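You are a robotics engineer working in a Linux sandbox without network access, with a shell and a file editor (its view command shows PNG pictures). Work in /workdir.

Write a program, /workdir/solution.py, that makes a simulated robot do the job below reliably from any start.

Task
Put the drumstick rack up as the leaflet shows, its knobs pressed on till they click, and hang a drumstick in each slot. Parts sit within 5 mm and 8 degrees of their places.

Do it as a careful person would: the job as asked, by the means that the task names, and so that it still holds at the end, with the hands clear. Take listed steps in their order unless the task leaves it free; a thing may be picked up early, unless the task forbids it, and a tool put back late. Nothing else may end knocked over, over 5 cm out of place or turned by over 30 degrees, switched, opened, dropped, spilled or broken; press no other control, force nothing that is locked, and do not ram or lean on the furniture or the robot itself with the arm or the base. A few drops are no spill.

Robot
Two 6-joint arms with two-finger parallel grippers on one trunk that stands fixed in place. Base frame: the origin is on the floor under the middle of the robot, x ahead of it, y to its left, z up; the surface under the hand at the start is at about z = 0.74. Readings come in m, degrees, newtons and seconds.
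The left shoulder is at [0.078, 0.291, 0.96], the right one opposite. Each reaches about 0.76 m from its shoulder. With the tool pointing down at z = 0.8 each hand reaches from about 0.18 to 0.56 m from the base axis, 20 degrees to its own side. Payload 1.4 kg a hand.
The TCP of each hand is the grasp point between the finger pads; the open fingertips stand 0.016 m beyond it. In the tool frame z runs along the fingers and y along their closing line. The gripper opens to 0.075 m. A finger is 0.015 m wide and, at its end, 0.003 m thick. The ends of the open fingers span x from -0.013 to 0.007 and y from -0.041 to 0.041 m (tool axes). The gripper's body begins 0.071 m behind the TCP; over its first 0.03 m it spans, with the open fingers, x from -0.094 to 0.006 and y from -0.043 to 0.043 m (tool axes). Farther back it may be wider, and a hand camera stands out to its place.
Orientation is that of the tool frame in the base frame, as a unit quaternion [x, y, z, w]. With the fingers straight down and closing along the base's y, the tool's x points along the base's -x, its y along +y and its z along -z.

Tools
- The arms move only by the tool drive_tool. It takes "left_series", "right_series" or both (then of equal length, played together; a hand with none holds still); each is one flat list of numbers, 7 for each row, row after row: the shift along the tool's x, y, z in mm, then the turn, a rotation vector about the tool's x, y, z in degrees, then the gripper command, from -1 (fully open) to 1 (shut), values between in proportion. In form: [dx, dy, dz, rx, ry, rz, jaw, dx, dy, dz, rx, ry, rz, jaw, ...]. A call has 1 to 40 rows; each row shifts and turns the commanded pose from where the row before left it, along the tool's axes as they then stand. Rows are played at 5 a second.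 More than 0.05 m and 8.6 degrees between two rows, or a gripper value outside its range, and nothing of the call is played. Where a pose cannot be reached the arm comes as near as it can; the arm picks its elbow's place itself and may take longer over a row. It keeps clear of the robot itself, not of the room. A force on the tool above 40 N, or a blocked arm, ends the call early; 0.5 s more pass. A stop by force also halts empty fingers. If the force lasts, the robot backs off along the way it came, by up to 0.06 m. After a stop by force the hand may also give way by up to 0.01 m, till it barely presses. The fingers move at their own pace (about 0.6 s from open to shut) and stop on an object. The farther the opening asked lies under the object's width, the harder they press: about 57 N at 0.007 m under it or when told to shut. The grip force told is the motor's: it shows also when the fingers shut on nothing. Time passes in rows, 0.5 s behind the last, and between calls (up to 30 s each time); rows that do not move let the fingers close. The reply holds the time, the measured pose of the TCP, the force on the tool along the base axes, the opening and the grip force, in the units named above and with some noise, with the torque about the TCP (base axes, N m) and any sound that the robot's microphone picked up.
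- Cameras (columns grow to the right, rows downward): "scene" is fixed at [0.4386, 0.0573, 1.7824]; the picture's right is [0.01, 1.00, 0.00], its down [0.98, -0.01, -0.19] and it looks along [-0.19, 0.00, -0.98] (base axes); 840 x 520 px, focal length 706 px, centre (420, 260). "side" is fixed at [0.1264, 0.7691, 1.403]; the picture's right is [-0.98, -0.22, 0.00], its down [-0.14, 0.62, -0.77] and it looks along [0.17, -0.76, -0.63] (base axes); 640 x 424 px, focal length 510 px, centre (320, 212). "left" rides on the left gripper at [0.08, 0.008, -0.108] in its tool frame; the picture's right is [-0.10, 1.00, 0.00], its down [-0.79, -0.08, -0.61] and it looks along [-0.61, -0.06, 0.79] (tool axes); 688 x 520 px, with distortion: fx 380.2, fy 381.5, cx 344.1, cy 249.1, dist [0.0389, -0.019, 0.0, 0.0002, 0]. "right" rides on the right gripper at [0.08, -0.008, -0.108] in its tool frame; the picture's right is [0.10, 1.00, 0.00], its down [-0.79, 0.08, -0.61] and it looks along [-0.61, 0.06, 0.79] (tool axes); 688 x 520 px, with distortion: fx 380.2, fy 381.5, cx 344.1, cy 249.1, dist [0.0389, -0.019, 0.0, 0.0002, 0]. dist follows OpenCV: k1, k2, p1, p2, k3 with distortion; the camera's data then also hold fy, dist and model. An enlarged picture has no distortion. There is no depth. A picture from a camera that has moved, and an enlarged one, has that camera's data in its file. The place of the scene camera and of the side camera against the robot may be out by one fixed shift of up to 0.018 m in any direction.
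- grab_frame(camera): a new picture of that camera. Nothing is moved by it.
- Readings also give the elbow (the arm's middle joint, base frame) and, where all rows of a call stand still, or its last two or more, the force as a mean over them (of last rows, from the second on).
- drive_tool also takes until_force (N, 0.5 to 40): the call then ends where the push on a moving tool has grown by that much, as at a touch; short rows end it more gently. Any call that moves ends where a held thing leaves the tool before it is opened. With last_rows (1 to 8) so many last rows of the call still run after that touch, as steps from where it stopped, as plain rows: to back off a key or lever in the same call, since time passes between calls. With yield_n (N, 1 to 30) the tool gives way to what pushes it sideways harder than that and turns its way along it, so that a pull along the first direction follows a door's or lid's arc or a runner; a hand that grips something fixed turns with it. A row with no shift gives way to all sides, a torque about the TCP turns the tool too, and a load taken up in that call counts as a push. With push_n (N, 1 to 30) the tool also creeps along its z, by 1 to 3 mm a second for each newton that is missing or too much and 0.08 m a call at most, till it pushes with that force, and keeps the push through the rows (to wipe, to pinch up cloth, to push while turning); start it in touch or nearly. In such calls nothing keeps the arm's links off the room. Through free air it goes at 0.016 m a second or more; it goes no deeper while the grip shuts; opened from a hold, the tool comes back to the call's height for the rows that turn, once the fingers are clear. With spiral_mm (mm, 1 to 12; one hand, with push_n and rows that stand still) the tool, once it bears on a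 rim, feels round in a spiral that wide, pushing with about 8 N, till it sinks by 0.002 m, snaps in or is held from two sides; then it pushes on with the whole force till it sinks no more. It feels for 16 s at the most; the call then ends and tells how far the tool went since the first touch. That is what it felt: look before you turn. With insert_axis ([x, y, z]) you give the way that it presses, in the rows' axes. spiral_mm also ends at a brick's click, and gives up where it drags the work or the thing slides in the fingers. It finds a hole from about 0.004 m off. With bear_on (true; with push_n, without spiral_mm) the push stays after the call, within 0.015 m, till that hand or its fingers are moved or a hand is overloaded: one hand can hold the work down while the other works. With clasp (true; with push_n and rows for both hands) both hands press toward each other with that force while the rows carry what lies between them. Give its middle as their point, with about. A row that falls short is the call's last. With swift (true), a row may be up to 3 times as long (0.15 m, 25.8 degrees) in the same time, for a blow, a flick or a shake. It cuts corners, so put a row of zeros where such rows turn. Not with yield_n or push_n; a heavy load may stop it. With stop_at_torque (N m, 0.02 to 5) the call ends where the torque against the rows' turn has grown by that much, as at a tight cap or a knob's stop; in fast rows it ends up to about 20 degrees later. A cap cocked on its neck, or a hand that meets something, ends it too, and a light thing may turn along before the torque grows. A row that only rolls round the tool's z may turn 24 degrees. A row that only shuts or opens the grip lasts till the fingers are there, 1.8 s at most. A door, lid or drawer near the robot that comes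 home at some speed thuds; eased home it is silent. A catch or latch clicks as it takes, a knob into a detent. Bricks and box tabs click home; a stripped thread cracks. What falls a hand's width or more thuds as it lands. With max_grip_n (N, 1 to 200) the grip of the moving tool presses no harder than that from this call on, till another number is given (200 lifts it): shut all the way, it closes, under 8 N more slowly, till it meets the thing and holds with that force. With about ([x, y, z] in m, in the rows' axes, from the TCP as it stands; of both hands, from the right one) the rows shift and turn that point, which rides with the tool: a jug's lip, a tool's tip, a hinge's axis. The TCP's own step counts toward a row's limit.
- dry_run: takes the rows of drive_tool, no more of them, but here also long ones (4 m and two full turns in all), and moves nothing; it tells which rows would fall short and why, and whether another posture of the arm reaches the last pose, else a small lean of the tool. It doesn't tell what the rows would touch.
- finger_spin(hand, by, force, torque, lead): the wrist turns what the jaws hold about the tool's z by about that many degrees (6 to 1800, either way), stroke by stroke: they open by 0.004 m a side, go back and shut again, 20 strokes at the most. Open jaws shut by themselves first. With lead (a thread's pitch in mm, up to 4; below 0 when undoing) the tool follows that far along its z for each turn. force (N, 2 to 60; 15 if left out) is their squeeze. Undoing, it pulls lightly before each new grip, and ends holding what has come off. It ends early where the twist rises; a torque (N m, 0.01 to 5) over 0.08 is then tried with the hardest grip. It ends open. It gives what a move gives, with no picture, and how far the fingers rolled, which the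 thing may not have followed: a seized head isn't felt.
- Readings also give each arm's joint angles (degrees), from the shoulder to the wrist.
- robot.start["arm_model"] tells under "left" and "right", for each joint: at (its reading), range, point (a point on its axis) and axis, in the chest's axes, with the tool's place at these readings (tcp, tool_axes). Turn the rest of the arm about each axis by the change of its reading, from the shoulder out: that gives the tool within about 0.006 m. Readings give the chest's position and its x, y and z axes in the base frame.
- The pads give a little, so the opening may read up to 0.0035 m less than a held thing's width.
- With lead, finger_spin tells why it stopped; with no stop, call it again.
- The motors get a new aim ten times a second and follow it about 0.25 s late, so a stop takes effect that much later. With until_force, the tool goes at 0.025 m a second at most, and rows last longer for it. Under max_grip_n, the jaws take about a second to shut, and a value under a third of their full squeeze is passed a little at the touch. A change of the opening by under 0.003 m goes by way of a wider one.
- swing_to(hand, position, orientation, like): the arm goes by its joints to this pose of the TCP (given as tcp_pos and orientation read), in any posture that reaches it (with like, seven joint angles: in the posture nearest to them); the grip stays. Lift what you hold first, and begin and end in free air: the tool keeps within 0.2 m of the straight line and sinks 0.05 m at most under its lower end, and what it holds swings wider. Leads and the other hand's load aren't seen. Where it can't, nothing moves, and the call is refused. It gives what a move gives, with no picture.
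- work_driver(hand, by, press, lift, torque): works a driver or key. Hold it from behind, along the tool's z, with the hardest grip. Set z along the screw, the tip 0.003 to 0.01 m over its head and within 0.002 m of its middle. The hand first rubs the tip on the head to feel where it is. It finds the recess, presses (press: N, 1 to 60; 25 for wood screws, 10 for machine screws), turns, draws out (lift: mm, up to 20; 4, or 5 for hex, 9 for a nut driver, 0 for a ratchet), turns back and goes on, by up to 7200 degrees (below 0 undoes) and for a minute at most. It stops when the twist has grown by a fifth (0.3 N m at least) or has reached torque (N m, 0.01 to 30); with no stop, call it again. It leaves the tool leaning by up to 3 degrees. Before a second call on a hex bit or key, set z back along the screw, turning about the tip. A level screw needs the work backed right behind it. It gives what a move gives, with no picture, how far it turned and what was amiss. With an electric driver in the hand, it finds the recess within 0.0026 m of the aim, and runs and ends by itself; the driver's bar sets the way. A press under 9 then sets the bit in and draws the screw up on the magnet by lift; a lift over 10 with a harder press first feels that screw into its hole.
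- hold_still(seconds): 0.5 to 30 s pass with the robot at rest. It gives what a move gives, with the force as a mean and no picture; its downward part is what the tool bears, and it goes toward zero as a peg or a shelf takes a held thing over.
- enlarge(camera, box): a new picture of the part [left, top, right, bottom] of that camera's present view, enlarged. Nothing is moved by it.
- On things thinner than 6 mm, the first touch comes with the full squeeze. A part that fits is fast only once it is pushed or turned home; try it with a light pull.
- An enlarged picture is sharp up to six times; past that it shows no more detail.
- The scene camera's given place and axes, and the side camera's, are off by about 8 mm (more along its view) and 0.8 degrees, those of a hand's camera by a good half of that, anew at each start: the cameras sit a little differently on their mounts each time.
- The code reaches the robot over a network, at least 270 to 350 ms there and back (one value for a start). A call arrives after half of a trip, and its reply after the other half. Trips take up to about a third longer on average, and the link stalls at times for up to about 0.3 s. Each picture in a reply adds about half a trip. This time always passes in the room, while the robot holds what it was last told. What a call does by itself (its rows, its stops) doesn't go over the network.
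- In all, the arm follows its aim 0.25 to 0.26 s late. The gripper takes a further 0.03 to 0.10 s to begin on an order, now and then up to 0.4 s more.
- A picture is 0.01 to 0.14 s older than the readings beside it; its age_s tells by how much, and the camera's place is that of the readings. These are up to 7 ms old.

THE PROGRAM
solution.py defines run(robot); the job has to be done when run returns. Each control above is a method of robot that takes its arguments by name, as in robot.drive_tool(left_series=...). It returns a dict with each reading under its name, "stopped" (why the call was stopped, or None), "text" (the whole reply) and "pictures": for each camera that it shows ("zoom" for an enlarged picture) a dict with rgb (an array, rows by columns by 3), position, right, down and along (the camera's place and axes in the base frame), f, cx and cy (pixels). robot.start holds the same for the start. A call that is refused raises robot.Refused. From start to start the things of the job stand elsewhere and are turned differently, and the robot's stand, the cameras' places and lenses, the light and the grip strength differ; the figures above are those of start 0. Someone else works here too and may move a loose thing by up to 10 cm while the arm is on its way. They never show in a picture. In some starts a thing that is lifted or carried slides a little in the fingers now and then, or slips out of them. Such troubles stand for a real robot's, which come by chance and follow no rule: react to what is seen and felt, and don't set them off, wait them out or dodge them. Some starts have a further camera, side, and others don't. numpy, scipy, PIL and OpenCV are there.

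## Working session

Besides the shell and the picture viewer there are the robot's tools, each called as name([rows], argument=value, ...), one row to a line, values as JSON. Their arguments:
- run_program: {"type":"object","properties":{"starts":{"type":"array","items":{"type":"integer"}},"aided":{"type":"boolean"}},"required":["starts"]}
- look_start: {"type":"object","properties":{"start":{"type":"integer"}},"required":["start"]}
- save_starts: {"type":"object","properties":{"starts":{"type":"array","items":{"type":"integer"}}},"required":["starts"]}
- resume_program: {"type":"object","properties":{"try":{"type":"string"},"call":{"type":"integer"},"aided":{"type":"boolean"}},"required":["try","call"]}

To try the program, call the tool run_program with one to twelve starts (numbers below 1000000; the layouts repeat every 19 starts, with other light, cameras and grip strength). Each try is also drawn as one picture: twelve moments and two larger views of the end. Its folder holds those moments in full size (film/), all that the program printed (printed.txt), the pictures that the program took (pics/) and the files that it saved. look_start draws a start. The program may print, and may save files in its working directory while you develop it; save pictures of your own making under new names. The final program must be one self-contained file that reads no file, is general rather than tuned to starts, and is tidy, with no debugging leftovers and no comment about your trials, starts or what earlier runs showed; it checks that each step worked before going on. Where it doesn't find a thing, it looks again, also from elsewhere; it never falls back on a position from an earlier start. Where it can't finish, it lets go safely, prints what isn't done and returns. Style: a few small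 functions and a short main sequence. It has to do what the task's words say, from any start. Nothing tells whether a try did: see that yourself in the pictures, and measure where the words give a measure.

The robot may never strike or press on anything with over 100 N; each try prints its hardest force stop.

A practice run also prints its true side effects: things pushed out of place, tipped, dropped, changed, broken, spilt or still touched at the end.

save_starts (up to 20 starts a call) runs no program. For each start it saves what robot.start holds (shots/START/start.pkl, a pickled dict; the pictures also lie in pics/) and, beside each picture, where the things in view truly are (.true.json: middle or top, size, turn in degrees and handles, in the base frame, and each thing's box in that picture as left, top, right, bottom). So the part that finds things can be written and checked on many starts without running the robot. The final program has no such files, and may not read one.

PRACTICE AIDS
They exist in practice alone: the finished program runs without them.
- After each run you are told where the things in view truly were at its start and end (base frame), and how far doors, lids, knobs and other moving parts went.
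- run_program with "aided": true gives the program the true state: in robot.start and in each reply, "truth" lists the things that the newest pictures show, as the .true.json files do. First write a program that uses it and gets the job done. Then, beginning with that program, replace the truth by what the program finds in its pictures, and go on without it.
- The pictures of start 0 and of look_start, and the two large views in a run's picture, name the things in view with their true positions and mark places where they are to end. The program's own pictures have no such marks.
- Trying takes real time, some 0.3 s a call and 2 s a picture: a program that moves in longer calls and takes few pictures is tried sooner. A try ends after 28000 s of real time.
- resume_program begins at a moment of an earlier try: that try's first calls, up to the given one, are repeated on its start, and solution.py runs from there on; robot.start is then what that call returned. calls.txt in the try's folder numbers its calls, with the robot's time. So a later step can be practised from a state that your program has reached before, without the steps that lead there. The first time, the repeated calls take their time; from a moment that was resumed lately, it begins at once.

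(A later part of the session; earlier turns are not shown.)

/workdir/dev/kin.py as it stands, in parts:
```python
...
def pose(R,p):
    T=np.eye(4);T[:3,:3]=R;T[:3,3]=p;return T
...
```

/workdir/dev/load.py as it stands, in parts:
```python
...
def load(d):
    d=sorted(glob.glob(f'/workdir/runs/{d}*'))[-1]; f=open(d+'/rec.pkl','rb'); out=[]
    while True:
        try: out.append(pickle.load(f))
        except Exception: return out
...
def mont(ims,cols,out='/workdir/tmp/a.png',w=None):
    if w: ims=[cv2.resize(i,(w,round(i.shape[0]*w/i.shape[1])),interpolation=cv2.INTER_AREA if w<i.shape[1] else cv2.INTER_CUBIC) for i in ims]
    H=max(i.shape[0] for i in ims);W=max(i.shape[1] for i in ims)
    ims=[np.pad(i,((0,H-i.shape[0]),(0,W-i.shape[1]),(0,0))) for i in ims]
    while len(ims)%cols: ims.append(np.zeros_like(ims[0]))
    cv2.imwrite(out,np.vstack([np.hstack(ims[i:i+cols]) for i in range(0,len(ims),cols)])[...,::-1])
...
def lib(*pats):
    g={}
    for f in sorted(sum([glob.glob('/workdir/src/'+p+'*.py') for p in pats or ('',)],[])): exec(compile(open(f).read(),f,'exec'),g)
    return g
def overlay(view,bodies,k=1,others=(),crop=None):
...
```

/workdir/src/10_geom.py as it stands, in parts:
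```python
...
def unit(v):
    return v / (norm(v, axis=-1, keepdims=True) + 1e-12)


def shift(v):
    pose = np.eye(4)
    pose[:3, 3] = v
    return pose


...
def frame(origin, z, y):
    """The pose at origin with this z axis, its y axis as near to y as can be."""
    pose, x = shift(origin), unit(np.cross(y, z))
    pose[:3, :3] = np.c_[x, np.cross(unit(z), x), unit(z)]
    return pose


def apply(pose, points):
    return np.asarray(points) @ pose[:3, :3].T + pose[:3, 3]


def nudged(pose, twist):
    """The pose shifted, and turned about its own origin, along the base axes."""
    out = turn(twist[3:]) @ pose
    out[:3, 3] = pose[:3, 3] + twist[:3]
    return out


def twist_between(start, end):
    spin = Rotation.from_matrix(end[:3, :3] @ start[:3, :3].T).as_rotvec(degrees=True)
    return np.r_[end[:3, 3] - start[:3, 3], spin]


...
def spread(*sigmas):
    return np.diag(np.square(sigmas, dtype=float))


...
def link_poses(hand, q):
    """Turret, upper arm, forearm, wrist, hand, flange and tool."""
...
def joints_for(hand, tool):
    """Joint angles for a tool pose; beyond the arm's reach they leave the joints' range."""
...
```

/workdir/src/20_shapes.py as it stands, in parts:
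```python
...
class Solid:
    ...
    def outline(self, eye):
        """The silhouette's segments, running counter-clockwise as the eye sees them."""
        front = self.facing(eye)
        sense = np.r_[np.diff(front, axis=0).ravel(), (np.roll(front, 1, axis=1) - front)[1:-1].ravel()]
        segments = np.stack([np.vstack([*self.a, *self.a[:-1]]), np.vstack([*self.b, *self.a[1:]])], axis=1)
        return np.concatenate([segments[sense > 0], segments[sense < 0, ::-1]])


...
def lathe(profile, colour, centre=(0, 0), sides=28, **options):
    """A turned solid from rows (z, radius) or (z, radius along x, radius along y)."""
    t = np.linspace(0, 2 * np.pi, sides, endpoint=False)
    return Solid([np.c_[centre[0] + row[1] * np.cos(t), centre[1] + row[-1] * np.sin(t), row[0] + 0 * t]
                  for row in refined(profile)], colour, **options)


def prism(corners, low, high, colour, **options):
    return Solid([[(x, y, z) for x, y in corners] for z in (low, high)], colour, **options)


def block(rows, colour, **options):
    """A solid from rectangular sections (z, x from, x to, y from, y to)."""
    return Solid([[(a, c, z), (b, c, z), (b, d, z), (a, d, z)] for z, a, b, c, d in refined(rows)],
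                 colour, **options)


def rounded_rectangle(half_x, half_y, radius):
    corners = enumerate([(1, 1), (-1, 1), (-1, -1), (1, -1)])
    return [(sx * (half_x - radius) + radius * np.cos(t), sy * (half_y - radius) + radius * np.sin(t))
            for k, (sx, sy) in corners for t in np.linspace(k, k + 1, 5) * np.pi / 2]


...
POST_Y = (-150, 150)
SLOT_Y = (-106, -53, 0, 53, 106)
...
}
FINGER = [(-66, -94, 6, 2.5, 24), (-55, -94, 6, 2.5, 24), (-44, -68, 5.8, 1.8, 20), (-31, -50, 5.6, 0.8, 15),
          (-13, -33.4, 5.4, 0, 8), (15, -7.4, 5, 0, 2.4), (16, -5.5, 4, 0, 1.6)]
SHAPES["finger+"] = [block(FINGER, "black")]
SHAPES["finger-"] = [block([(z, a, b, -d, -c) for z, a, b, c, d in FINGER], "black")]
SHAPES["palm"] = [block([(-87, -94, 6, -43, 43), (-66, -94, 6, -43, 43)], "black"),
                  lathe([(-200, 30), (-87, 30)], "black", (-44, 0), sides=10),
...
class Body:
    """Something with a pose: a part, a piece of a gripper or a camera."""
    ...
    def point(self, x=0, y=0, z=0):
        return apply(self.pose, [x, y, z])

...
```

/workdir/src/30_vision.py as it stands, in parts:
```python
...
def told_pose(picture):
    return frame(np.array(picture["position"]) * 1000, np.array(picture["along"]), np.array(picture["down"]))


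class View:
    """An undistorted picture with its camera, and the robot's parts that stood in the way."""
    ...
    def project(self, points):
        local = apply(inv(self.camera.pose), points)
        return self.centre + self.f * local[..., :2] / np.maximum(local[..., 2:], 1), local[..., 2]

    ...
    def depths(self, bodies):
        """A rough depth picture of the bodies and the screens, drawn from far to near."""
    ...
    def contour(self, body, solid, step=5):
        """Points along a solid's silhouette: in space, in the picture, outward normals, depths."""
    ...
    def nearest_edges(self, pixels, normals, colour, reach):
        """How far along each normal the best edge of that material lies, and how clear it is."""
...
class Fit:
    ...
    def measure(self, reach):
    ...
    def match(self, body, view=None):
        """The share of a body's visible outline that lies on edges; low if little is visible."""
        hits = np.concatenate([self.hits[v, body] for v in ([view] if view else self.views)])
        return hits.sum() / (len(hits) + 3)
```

View /workdir/tmp/a.png

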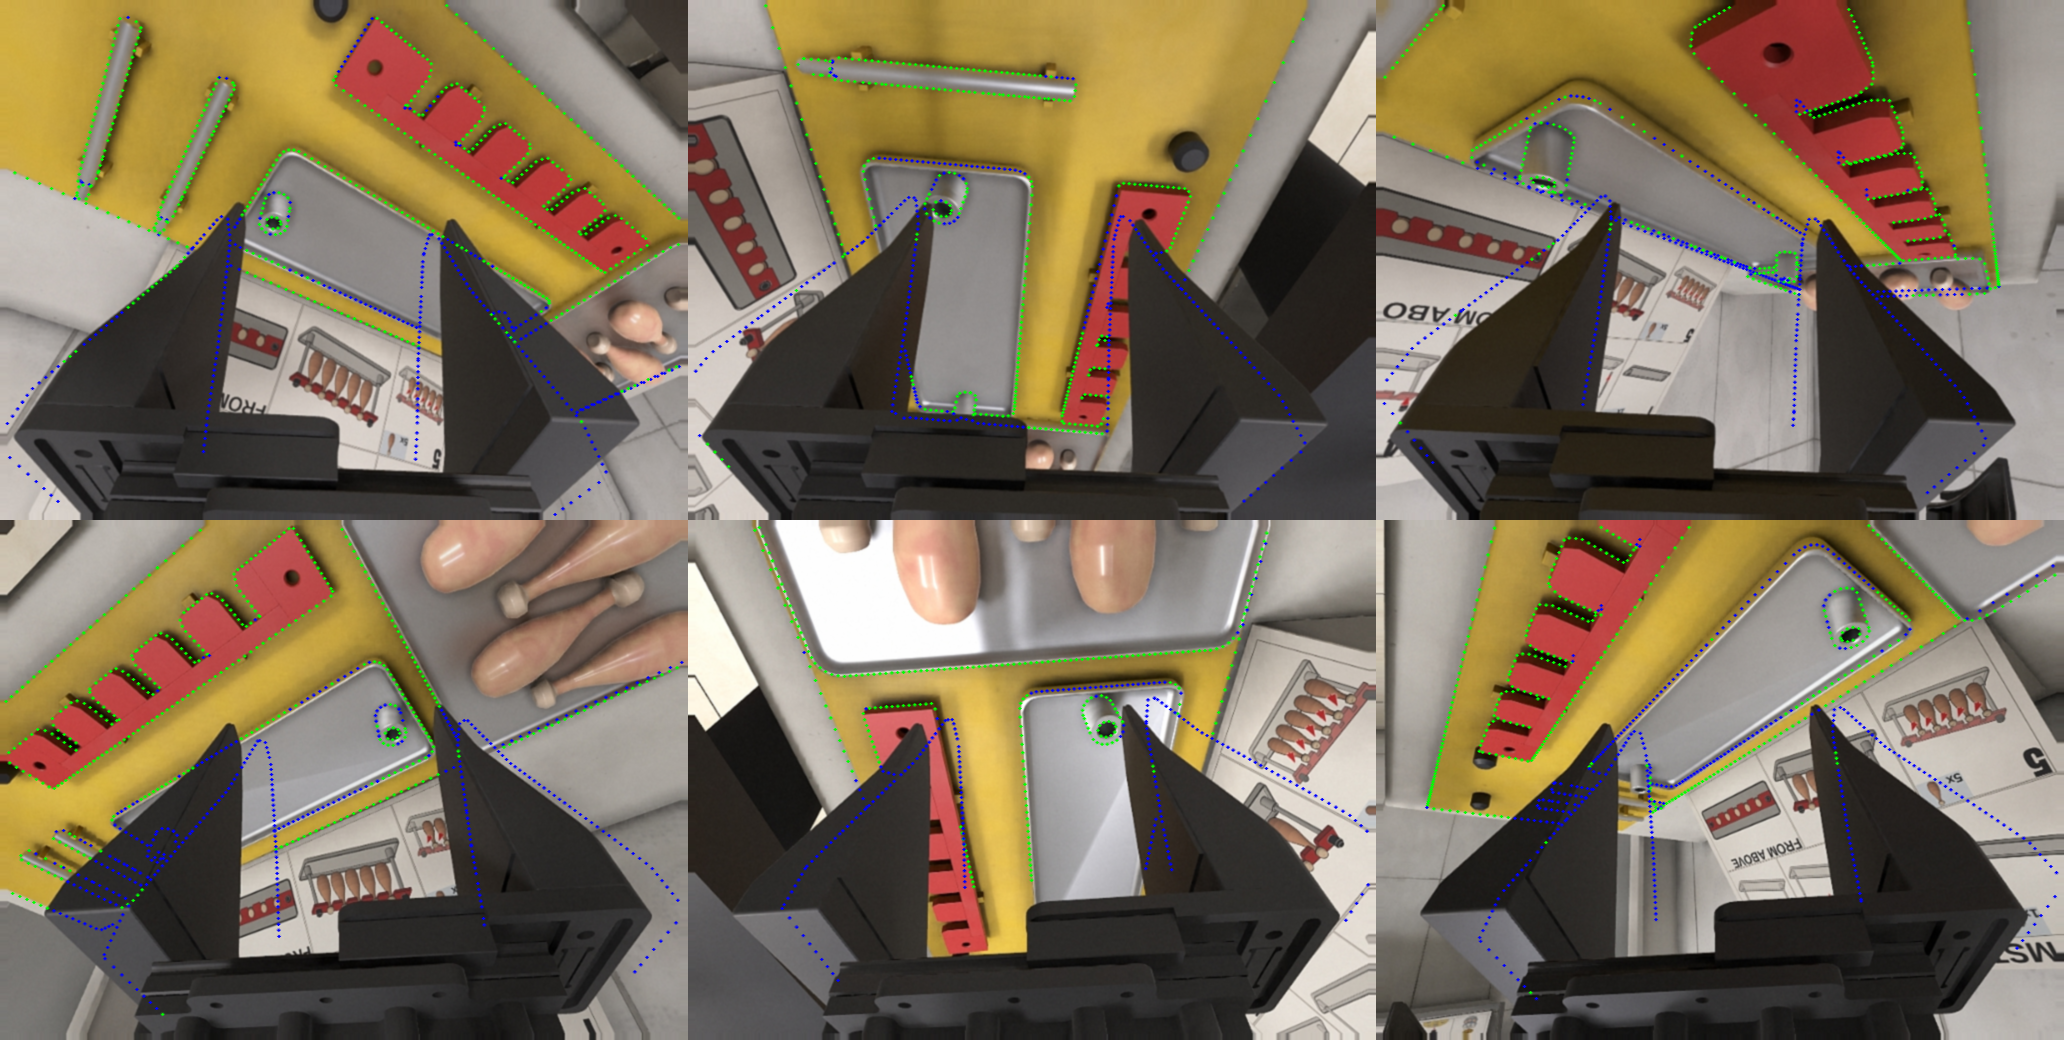

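```bash
cd /workdir; cat > dev/shapefit.py <<'E'
from load import *
G=lib('1','2','3');globals().update(G)
def rd(r,h):
    T=shift(np.array(r[h+'_tcp_pos'])*1000);T[:3,:3]=Rotation.from_quat(r[h+'_orientation']).as_matrix();return T
def sdist(view,body,solid,pts):
    e=apply(body.pose,solid.outline(apply(inv(body.pose),view.camera.point())))
    L=apply(inv(view.camera.pose),e); L=L[(L[...,2]>10).any(1)]
    for i in (0,1):
        m=L[:,i,2]<10; L[m,i]+= (L[m,1-i]-L[m,i])*((10-L[m,i,2])/(L[m,1-i,2]-L[m,i,2]))[:,None]
    u=view.centre+view.f*L[...,:2]/L[...,2:]; a,d=u[:,0],u[:,1]-u[:,0]
    t=np.clip(((pts[:,None]-a)*d).sum(-1)/((d*d).sum(-1)+1e-9),0,1); j=norm(pts[:,None]-a-t[...,None]*d,axis=-1).argmin(1)
    n=unit(d[j]);return ((pts-a[j])*np.c_[-n[:,1],n[:,0]]).sum(1)
def shape_step(items,make,th,th0,sig,reach=2,keep=None):
    """items: (view,bodies,others,{body:(prior pose,cov)}); make(th)->{kind:solids}"""
    S=[make(th)]+[make(th+.05*e) for e in np.eye(len(th))]
    H=np.diag(1/sig**2);g=(th0-th)/sig**2;res=[]
    for v,B,O,free in items:
        D=v.depths({*B,*O});Js=[];rs=[];ws=[]
        for b in B:
            for i,s in enumerate(b.solids):
                P,px,n,d=v.contour(b,s)
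                if not len(P): continue
                o=np.int32((px+3*n).round());off,cl=v.nearest_edges(px,n,s.colour,reach)
                m=(D[o[:,1],o[:,0]]>d-8)&(cl>.1)
                if keep: m&=keep(v,b,s,P)
                if not m.any(): continue
                P,px,n,d,off,cl=[x[m] for x in (P,px,n,d,off,cl)]
                gr=(np.c_[n*v.f,-((px-v.centre)*n).sum(1)]/d[:,None])@v.camera.pose[:3,:3].T
                J=[(1 if f is b else -1 if f is v.camera else 0)*np.c_[gr,np.radians(np.cross(P-f.point(),gr))] for f in free]
                if b.kind in S[0]:
                    r0=sdist(v,b,s,px);Jt=np.array([(r0-sdist(v,b,Sx[b.kind][i],px))/.05 for Sx in S[1:]]).T
                    Jt[np.abs(Jt)>3*v.f/d[:,None]]=0
                else: Jt=np.zeros((len(P),len(th)))
                Js.append(np.hstack([Jt]+J));rs.append(off);ws.append(cl/(1+off**2/reach**2*2)**2/.5)
        J=np.vstack(Js);r=np.concatenate(rs);w=np.concatenate(ws);A=J.T@(J*w[:,None]);a=J.T@(w*r);k=len(th);res.append(r)
        Pi=inv(block_diag(*[c for _,c in free.values()]));A[k:,k:]+=Pi;a[k:]+=Pi@np.concatenate([twist_between(f.pose,p) for f,(p,_) in free.items()])
        K=A[:k,k:]@inv(A[k:,k:]);H+=A[:k,:k]-K@A[k:,:k];g+=a[:k]-K@a[k:]
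    th=th+np.linalg.solve(H,g);S=make(th)
    for v,B,O,free in items:
        for b in B:
            if b.kind in S: b.solids=S[b.kind]
    return th,np.median(np.abs(np.concatenate(res)))
def refit(v,B,O,free,reaches):
    F=Fit.__new__(Fit);F.views,F.bodies,F.others=[v],B,O;F.part={b:slice(6*k,6*k+6) for k,b in enumerate(free)}
    Pi=inv(block_diag(*[c for _,c in free.values()]))
    for r in reaches:
        F.measure(r);st=np.linalg.solve(F.information+Pi,F.pull+Pi@np.concatenate([twist_between(f.pose,p) for f,(p,_) in free.items()]))
        for b,p in F.part.items(): b.pose=nudged(b.pose,st[p])
    return F
E
cat > tmp/fing.py <<'E'
import sys,time;sys.path.insert(0,'dev')
from shapefit import *
items=[];nom=[]
for i in range(19):
    s=pickle.load(open(f'shots/{i}/start.pkl','rb'))
    for h in ('left','right'):
        p=s['pictures'][h];M=inv(rd(s,h))@told_pose(p);cam=Body('camera',M);v=View(p,cam)
        B=[Body('finger+',shift(Y*37.5)),Body('finger-',shift(-Y*37.5))]
        items.append((v,B,[],{cam:(M,spread(4,4,4,.3,.3,.3))}))
        if i in(0,10): print(h,M[:3].round(4).tolist(),p['f'],p['fy'],p['cx'],p['cy'],p['dist'])
def make(t):
    F=[(-64+t[0],-94,6,2.5,24+t[1]),(-55+t[2],-94,6,2.5,24+t[3]),(-44,-68,5.8,1.8+t[4],20+t[5]),(-31,-50,5.6,.8+t[6],15+t[7]),(-13+t[8],-33.4+t[8],5.4,t[9],8+t[10]),(15,-7.4+t[11],5,0,2.4+t[12]),(16,-5.5,4+t[13],0,1.6+t[14])]
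    make.F=F
    G['refined'].__defaults__=(100,)
    return {'finger+':[block(F,'black')],'finger-':[block([(z,a,b,-d,-c) for z,a,b,c,d in F],'black')]}
th=np.zeros(15);S=make(th)
for it in items:
    for b in it[1]: b.solids=S[b.kind]
    refit(*it,(30,20,12,8,5,3))
for k in range(6):
    th,m=shape_step(items,make,th,np.zeros(15),np.full(15,1.),reach=3 if k<2 else 1.5,keep=lambda v,b,s,P:v.project(P)[0][:,1]<390);print(th,m)
    Fs=[refit(*it,(3,2,1.5)) for it in items]
E=np.array([twist_between(it[3][it[0].camera][0],it[0].camera.pose) for it in items])
print(np.array(make.F));print(E[::2].mean(0),E[1::2].mean(0),E.std(0),np.abs(E).max(0));print(np.array([min(F.match(b) for b in F.bodies) for F in Fs]))
mont([overlay(it[0],it[1],2)[340:960] for it in items[20:22]],1)
E
python3 tmp/fing.py
```

```text
left [[-0.094, -0.7864, -0.6105, 79.5782], [0.9956, -0.0738, -0.0583, 7.7394], [0.0008, -0.6133, 0.7898, -107.5669]] 380.2 381.5 344.1 249.1 [ 0.04 -0.02  0.    0.    0.  ]
right [[0.1, -0.7862, -0.6099, 79.1751], [0.995, 0.0804, 0.0595, -7.5676], [0.0023, -0.6128, 0.7903, -107.3524]] 380.2 381.5 344.1 249.1 [ 0.04 -0.02  0.    0.    0.  ]
left [[-0.0974, -0.788, -0.6079, 79.8714], [0.9952, -0.0774, -0.0592, 8.1841], [-0.0004, -0.6108, 0.7918, -107.6335]] 380.2 381.5 344.1 249.1 [ 0.04 -0.02  0.    0.    0.  ]
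right [[0.0993, -0.7872, -0.6086, 80.3872], [0.9951, 0.0779, 0.0615, -7.5917], [-0.001, -0.6117, 0.7911, -107.4689]] 380.2 381.5 344.1 249.1 [ 0.04 -0.02  0.    0.    0.  ]
[-2.25  0.42 -0.13  0.18  0.    0.35  1.46  0.08  1.31  0.91 -0.73 -0.75  0.16 -0.62  0.  ] 0.644363209605217
[ 0.01  0.32  0.04  0.03  0.    0.24  1.57 -0.06  1.3   0.91 -0.88 -1.02  0.19 -0.85  0.  ] 0.23501932621002197
[-0.03  0.16  0.47  0.02  0.    0.22  1.58 -0.07  1.37  0.92 -0.91 -1.07  0.21 -0.73  0.  ] 0.15971878916025162
[-0.09  0.11  0.69  0.01  0.    0.17  1.58 -0.09  1.37  0.91 -0.93 -1.11  0.2  -0.85  0.  ] 0.14844069629907608
[-0.02  0.09  0.79  0.    0.    0.16  1.58 -0.1   1.37  0.91 -0.94 -1.12  0.2  -0.88  0.  ] 0.14282207190990448
[ 0.11  0.07  0.82 -0.    0.    0.15  1.58 -0.1   1.37  0.91 -0.94 -1.13  0.2  -0.85  0.  ] 0.1409134715795517
[[-63.89 -94.     6.     2.5   24.07]
 [-54.18 -94.     6.     2.5   24.  ]
 [-44.   -68.     5.8    1.8   20.15]
 [-31.   -50.     5.6    2.38  14.9 ]
 [-11.63 -32.03   5.4    0.91   7.06]
 [ 15.    -8.53   5.     0.     2.6 ]
 [ 16.    -5.5    3.15   0.     1.6 ]]
[-0.67 -0.34  1.92 -0.12  0.04 -0.1 ] [ 0.19  0.6   0.57 -0.01 -0.01  0.11] [3.81 2.5  4.28 0.22 0.2  0.19] [ 8.06  6.69 11.41  0.58  0.58  0.49]
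[0.76 0.61 0.59 0.69 0.68 0.58 0.55 0.65 0.62 0.59 0.57 0.68 0.64 0.66 0.76 0.57 0.6  0.58 0.58 0.59 0.68 0.67 0.6  0.64 0.77 0.61 0.66 0.63 0.79 0.68 0.61 0.66 0.56
 0.61 0.61 0.66 0.63 0.65]
```

View /workdir/tmp/a.png

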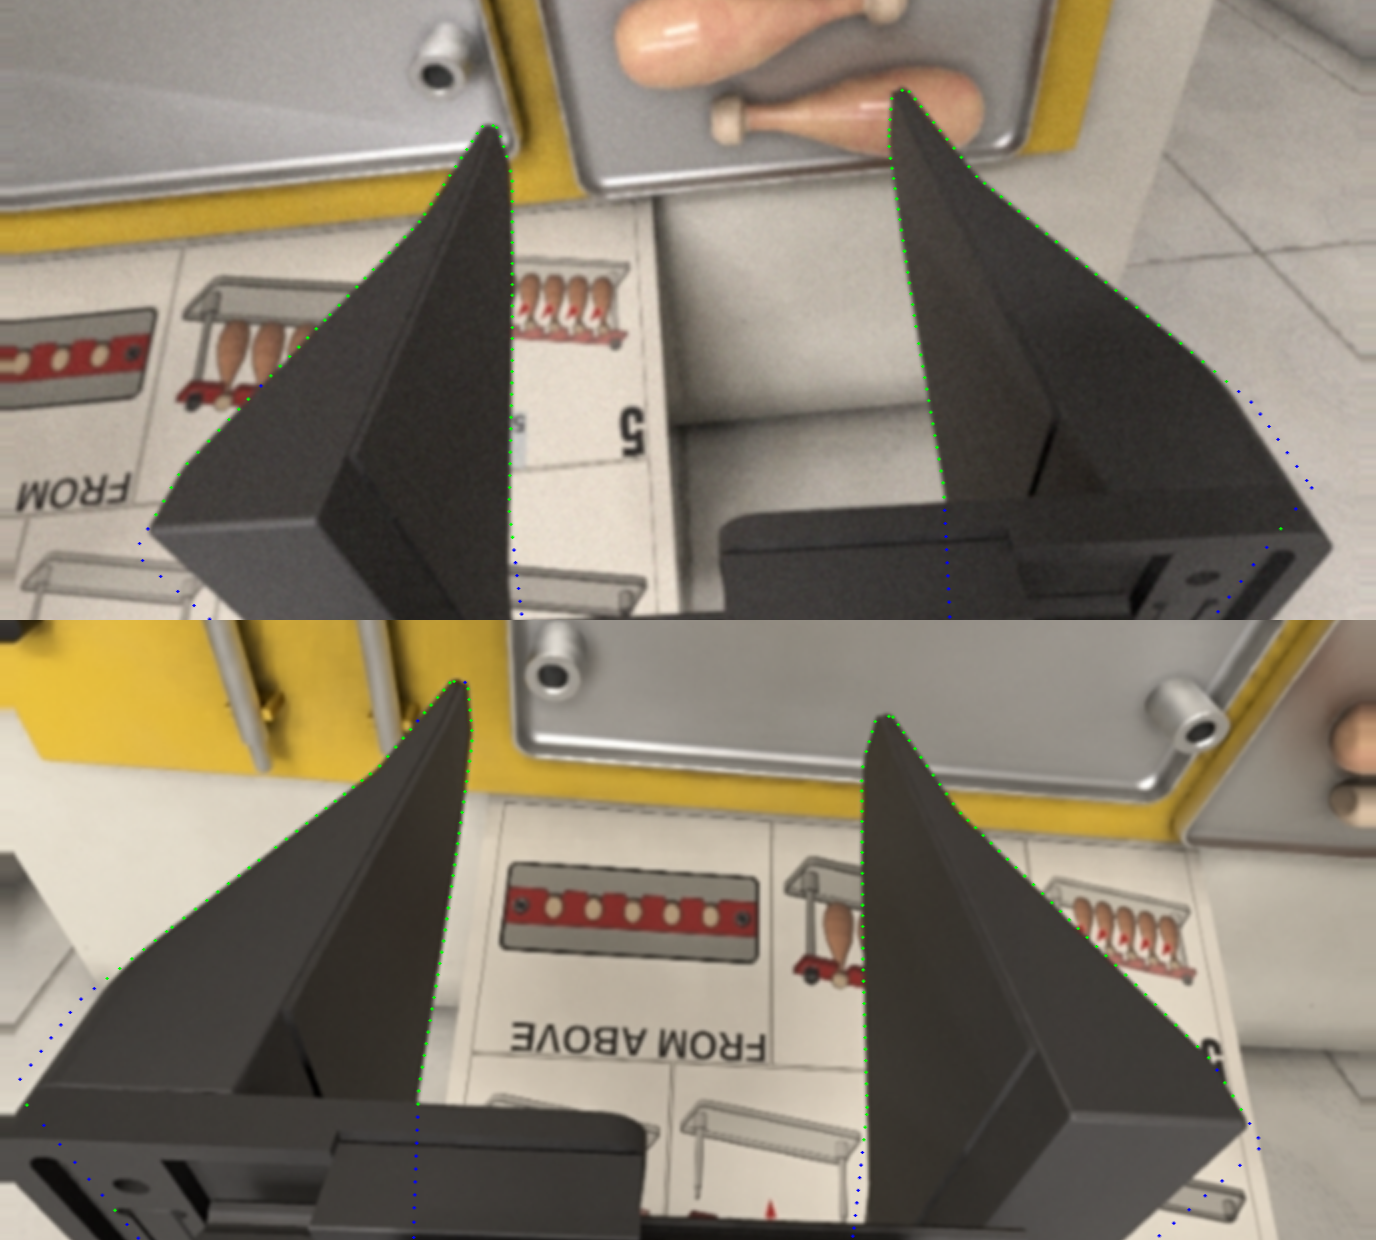

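```bash
cd /workdir; python3 - <<'E'
import re
s=open('src/20_shapes.py').read()
a=s.index('FINGER = ');b=s.index('SHAPES["finger+"]')
s=s[:a]+'''FINGER = [(-64, -94, 6, 2.5, 23.6), (-54.2, -94, 6, 2.5, 24), (-44, -68, 5.8, 2.5, 20.15),
          (-31, -50, 5.6, 2.4, 14.9), (-11.6, -32, 5.4, 0.9, 7.05), (15, -8.5, 5, 0, 2.6), (16, -5.5, 3.2, 0, 1.6)]
'''+s[b:]
s=s.replace('(-66, -94, 6, -43, 43)','(-63, -94, 6, -43, 43)')
open('src/20_shapes.py','w').write(s)
E
cat > tmp/loc2.py <<'E'
import sys,time;sys.path.insert(0,'dev')
from shapefit import *
L=pickle.load(open('tmp/loc.pkl','rb'));items=[];meta=[]
for (run,h),rows in L.items():
    R=load(run);D={n:r for k,n,a,r in R};s=D[0]
    p=pic(s,h);M=np.mean([inv(x[4])@x[2] for x in rows],0);M=frame(M[:3,3],M[:3,2],M[:3,1]);cam=Body('camera',M)
    print(h,M[:3,1:].T.round(4).tolist())
    Fit([View(p,cam)],[Body('finger+',shift(Y*37.5)),Body('finger-',shift(-Y*37.5))],{cam:spread(4,4,4,.3,.3,.3)},[Body('palm',np.eye(4))],(30,20,12,8,5,3,2,1.5,1.5));mount=cam.pose
    B=[Body('board',shift([370,40,754])),Body('pan',shift([420,20,754])),Body('tray',shift([370,330,754])),Body('bar',shift([275,20,762]))]+[Body('post',frame([340,y,770],X,Y)) for y in (-210,-275)]
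    for n,q,told,fit,T,o in rows:
        cam=Body('camera',fit);v=View(pic(D[n]),cam);T=fit@inv(mount)
        v.screens=[Body('finger+',T@shift(Y*o)),Body('finger-',T@shift(-Y*o)),Body('palm',T)]
        items.append((v,B,[],{cam:(fit,spread(15,15,15,4,4,4))}));meta.append((run,h,n,joints_for(h,told@inv(M)),mount))
def make(t):
    notch = [(-24-t[15], 13), (-16.7, 8.9+t[16]), (9, 8.9+t[16]), (9, -8.9-t[16]), (-16.7, -8.9-t[16]), (-24-t[15], -13)]
    a,b=24+t[15],168+t[17]
    return {'board':[prism(rounded_rectangle(150+t[0],440+t[1],1),-14+t[2],t[3],'yellow',slack=1,hides=False)],
    'tray':[prism(rounded_rectangle(140+t[4],115+t[4],16+t[5]),13.9+t[6],14+t[6],'steel',slack=1,hides=False)],
    'pan':[prism(rounded_rectangle(60+t[7],172.5+t[8],13+t[9]),11.9+t[10],12+t[10],'steel',slack=1,hides=False)]+[lathe([(3+t[11],11.8+t[12]),(34,11.8+t[12])],'steel',(0,y)) for y in POST_Y]+[lathe([(32.8+t[13],6.4+t[14]),(32.9+t[13],6.4+t[14])],'bore',(0,y),hides=False) for y in POST_Y],
    'bar':[prism([(-a,-b),(a,-b),(a,b),(-a,b)]+[(x, y + slot) for slot in SLOT_Y[::-1] for x, y in notch],t[18],9,'red')]}
th=np.zeros(19);S=make(th)
for it in items:
    for b in it[1]: b.solids=S.get(b.kind,b.solids)
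    refit(*it,(3,2))
sub=[it for i,it in enumerate(items) if i%16<11]
for k in range(3):
    th,m=shape_step(sub,make,th,np.zeros(19),np.full(19,1.),reach=2);print(th,m)
    Fs=[refit(*it,(2,1.5)) for it in items]
pickle.dump([m+(it[0].camera.pose,F.information) for m,it,F in zip(meta,items,Fs)],open('tmp/loc2.pkl','wb'))
E
time python3 tmp/loc2.py
cat > tmp/err.py <<'E'
import sys,time;sys.path.insert(0,'dev')
from shapefit import *
from scipy.optimize import least_squares
D=pickle.load(open('tmp/loc2.pkl','rb'))
AX=[Z,Y,Y,Y,Z,X]
def grav(h,q):
    def U(q):
        L=link_poses(h,q)
        return 9.81e-3*(1.3*apply(L[1],[0,0,130])[2]+1.0*apply(L[2],[120,0,55])[2]+.5*apply(L[3],[60,0,30])[2]+.4*L[4][2,3]+.7*apply(L[5],[75,0,0])[2])
    return np.array([(U(q-e*.01)-U(q+e*.01))/np.radians(.02) for e in np.eye(6)])
for key in sorted({d[:2] for d in D}):
    rows=[d for d in D if d[:2]==key];h=key[1];Gs=[grav(h,d[3]) for d in rows]
    for name,sg in (('off',[3]*6+[.5]*3+[.3]*3+[.001]*12),('off+grav',[3]*6+[.5]*3+[.3]*3+[.001,.3,.3,1,1,.001]+[.001]*6),('all',[3]*6+[.5]*3+[.3]*3+[.001,.3,.3,1,1,.001]+[3]*3+[1]*3),('tool',[3]*6+[5]*3+[2]*3+[.001,.3,.3,1,1,.001]+[3]*3+[1]*3)):
        def E(t): return np.array([twist_between(nudged(np.eye(4)@shift([60,-300*SIDE[h],920]),t[18:24])@shift([-60,300*SIDE[h],-920])@link_poses(h,d[3]+t[:6]+t[12:18]*g)[-1]@nudged(d[4],t[6:12]),d[5]) for d,g in zip(rows,Gs)])
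        Ws=[np.linalg.cholesky(inv(inv(d[6])*4+spread(.3,.3,.3,.07,.07,.07))).T for d in rows]
        r=least_squares(lambda t:np.r_[np.concatenate([W@e for W,e in zip(Ws,E(t))]),t/sg],np.zeros(24),x_scale=sg)
        print(key,name,'cost %.0f'%r.cost,'rms',np.sqrt((E(r.x)**2).mean(0)))
        if name in('tool',): print('   ',r.x)
print(np.c_[[d[3] for d in rows],E(r.x)])
E
python3 tmp/err.py
```

```text
right [[-0.7873, 0.0761, -0.6119], [-0.6089, 0.0605, 0.791], [79.7207, -7.3766, -107.3655]]
left [[-0.7876, -0.0773, -0.6113], [-0.6084, -0.0595, 0.7914], [79.7575, 7.9411, -107.5926]]
right [[-0.7876, 0.0774, -0.6113], [-0.6085, 0.0591, 0.7914], [80.3199, -7.9836, -107.4847]]
left [[-0.7865, -0.0766, -0.6128], [-0.6098, -0.0603, 0.7902], [80.0675, 7.7618, -107.5804]]
[-0.32 -0.87 -0.08 -1.19  0.05 -1.21 -0.8  -0.3  -0.03 -0.6   1.42  0.24 -0.03 -0.12 -0.1  -0.22  0.07 -0.27 -0.05] 0.4217030107975006
[-0.39 -0.74 -0.08 -1.7   0.16 -1.51 -1.14 -0.1  -0.16 -0.93  2.76  0.57 -0.06 -0.21 -0.17 -0.27  0.07 -0.34 -0.03] 0.2798539400100708
[-0.39 -0.66 -0.11 -1.84  0.2  -1.58 -1.29 -0.04 -0.28 -1.21  2.98  0.64 -0.08 -0.28 -0.2  -0.28  0.06 -0.37 -0.03] 0.20179078727960587
('005_start10', 'left') off cost 282 rms [0.83 1.09 1.8  0.1  0.17 0.12]
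('005_start10', 'left') off+grav cost 119 rms [0.75 1.15 0.81 0.12 0.17 0.12]
('005_start10', 'left') all cost 43 rms [0.48 0.44 0.32 0.06 0.09 0.1 ]
('005_start10', 'left') tool cost 39 rms [0.43 0.43 0.33 0.06 0.07 0.1 ]
    [ 0.53  0.   -0.73  2.79  1.99  0.97  1.56 -0.27 -0.09  0.06  0.01 -0.31  0.    0.04  0.11  0.55  0.97 -0.   11.38 -1.6  -2.59 -0.1  -0.5  -0.06]
('005_start10', 'right') off cost 110 rms [1.03 0.54 0.97 0.15 0.16 0.15]
('005_start10', 'right') off+grav cost 70 rms [0.86 0.64 0.43 0.11 0.14 0.16]
('005_start10', 'right') all cost 29 rms [0.46 0.38 0.32 0.06 0.08 0.09]
('005_start10', 'right') tool cost 27 rms [0.44 0.37 0.31 0.06 0.07 0.09]
    [-0.23 -0.61 -0.46 -1.09 -0.78 -0.39  1.2  -0.04  0.62 -0.11 -0.11 -0.18 -0.    0.06  0.12  0.53  0.78  0.   -3.69 -1.18 -0.86 -0.29 -0.63 -0.03]
('005_start5', 'left') off cost 281 rms [1.12 1.23 2.49 0.17 0.15 0.11]
('005_start5', 'left') off+grav cost 160 rms [1.03 1.33 1.11 0.17 0.2  0.12]
('005_start5', 'left') all cost 51 rms [0.45 0.46 0.48 0.07 0.08 0.11]
('005_start5', 'left') tool cost 47 rms [0.45 0.45 0.48 0.07 0.07 0.11]
    [  0.57  -0.62  -0.45  -2.92   1.52   2.5    1.65  -1.25   0.21  -0.02  -0.01  -0.65  -0.     0.05   0.07   0.48   0.61  -0.   -12.75   1.08   0.41   0.06  -0.23  -0.06]
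('005_start5', 'right') off cost 277 rms [1.45 1.06 2.13 0.22 0.21 0.12]
('005_start5', 'right') off+grav cost 130 rms [1.18 1.17 0.92 0.23 0.23 0.13]
('005_start5', 'right') all cost 37 rms [0.59 0.48 0.27 0.07 0.1  0.07]
('005_start5', 'right') tool cost 34 rms [0.54 0.47 0.3  0.07 0.09 0.07]
    [-0.37 -0.46 -0.4  -2.7  -1.57  0.31  1.52  0.    0.22  0.03  0.11  0.1   0.    0.08  0.11  0.47  1.37 -0.   -9.86 -1.02 -0.3  -0.08 -0.95 -0.04]
[[ 27.9   10.92  88.01  80.85  89.89  27.7   -0.23   0.64   0.06   0.06   0.02   0.15]
 [ 31.62  12.28  97.61  70.23  89.94   1.93  -0.54   0.24  -0.2   -0.02  -0.07   0.11]
 [ 37.69  22.35 100.7   56.92  89.89  37.41  -0.41  -0.03  -0.14  -0.02  -0.01   0.06]
 [ 25.7   15.7  105.37  58.81  90.15 -64.02  -0.14   0.7    0.21  -0.12   0.12  -0.02]
 [ 18.43   8.1   97.21  69.7   76.08 -70.74   1.72  -1.3    0.03  -0.02   0.24  -0.08]
 [ 22.18  22.02  96.34  61.41  89.79 -97.39  -0.92  -0.18   0.89   0.02  -0.08  -0.01]
 [ 33.66  -4.87 128.53  32.33  83.3  -15.24   0.26   0.1   -0.05   0.    -0.07  -0.01]
 [ 31.85  -2.17 148.4    0.14  80.14 -14.89  -0.31   0.16   0.38  -0.04  -0.02   0.06]
 [ 27.36  -4.32 129.33  31.56  80.81  18.99   0.22   0.18   0.14  -0.     0.05   0.04]
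 [ 39.43  -8.12 132.71  31.18  85.48 -49.37  -0.11   0.33  -0.26   0.08  -0.02   0.02]
 [ 29.25  35.07  85.94  73.76  90.11  -0.91   0.15  -0.58  -0.45   0.22  -0.22  -0.01]
 [ 31.65  12.53  97.58  69.89  89.84   1.51   0.04  -0.29  -0.16  -0.02  -0.01  -0.08]
 [ 31.66  12.46  97.76  69.88  89.84   1.5    0.1   -0.25  -0.08  -0.05   0.03  -0.1 ]
 [ 31.65  12.47  97.67  69.95  89.84   1.5   -0.04  -0.2   -0.15  -0.03  -0.    -0.09]
 [ 31.63  12.49  97.67  69.93  89.84   1.5   -0.21  -0.23  -0.08  -0.02  -0.02  -0.07]
 [ 31.6   12.48  97.68  69.93  89.85   1.51  -0.19  -0.18  -0.09  -0.01  -0.02  -0.01]]
real	0m15.266s
user	0m15.314s
sys	0m0.433s
```

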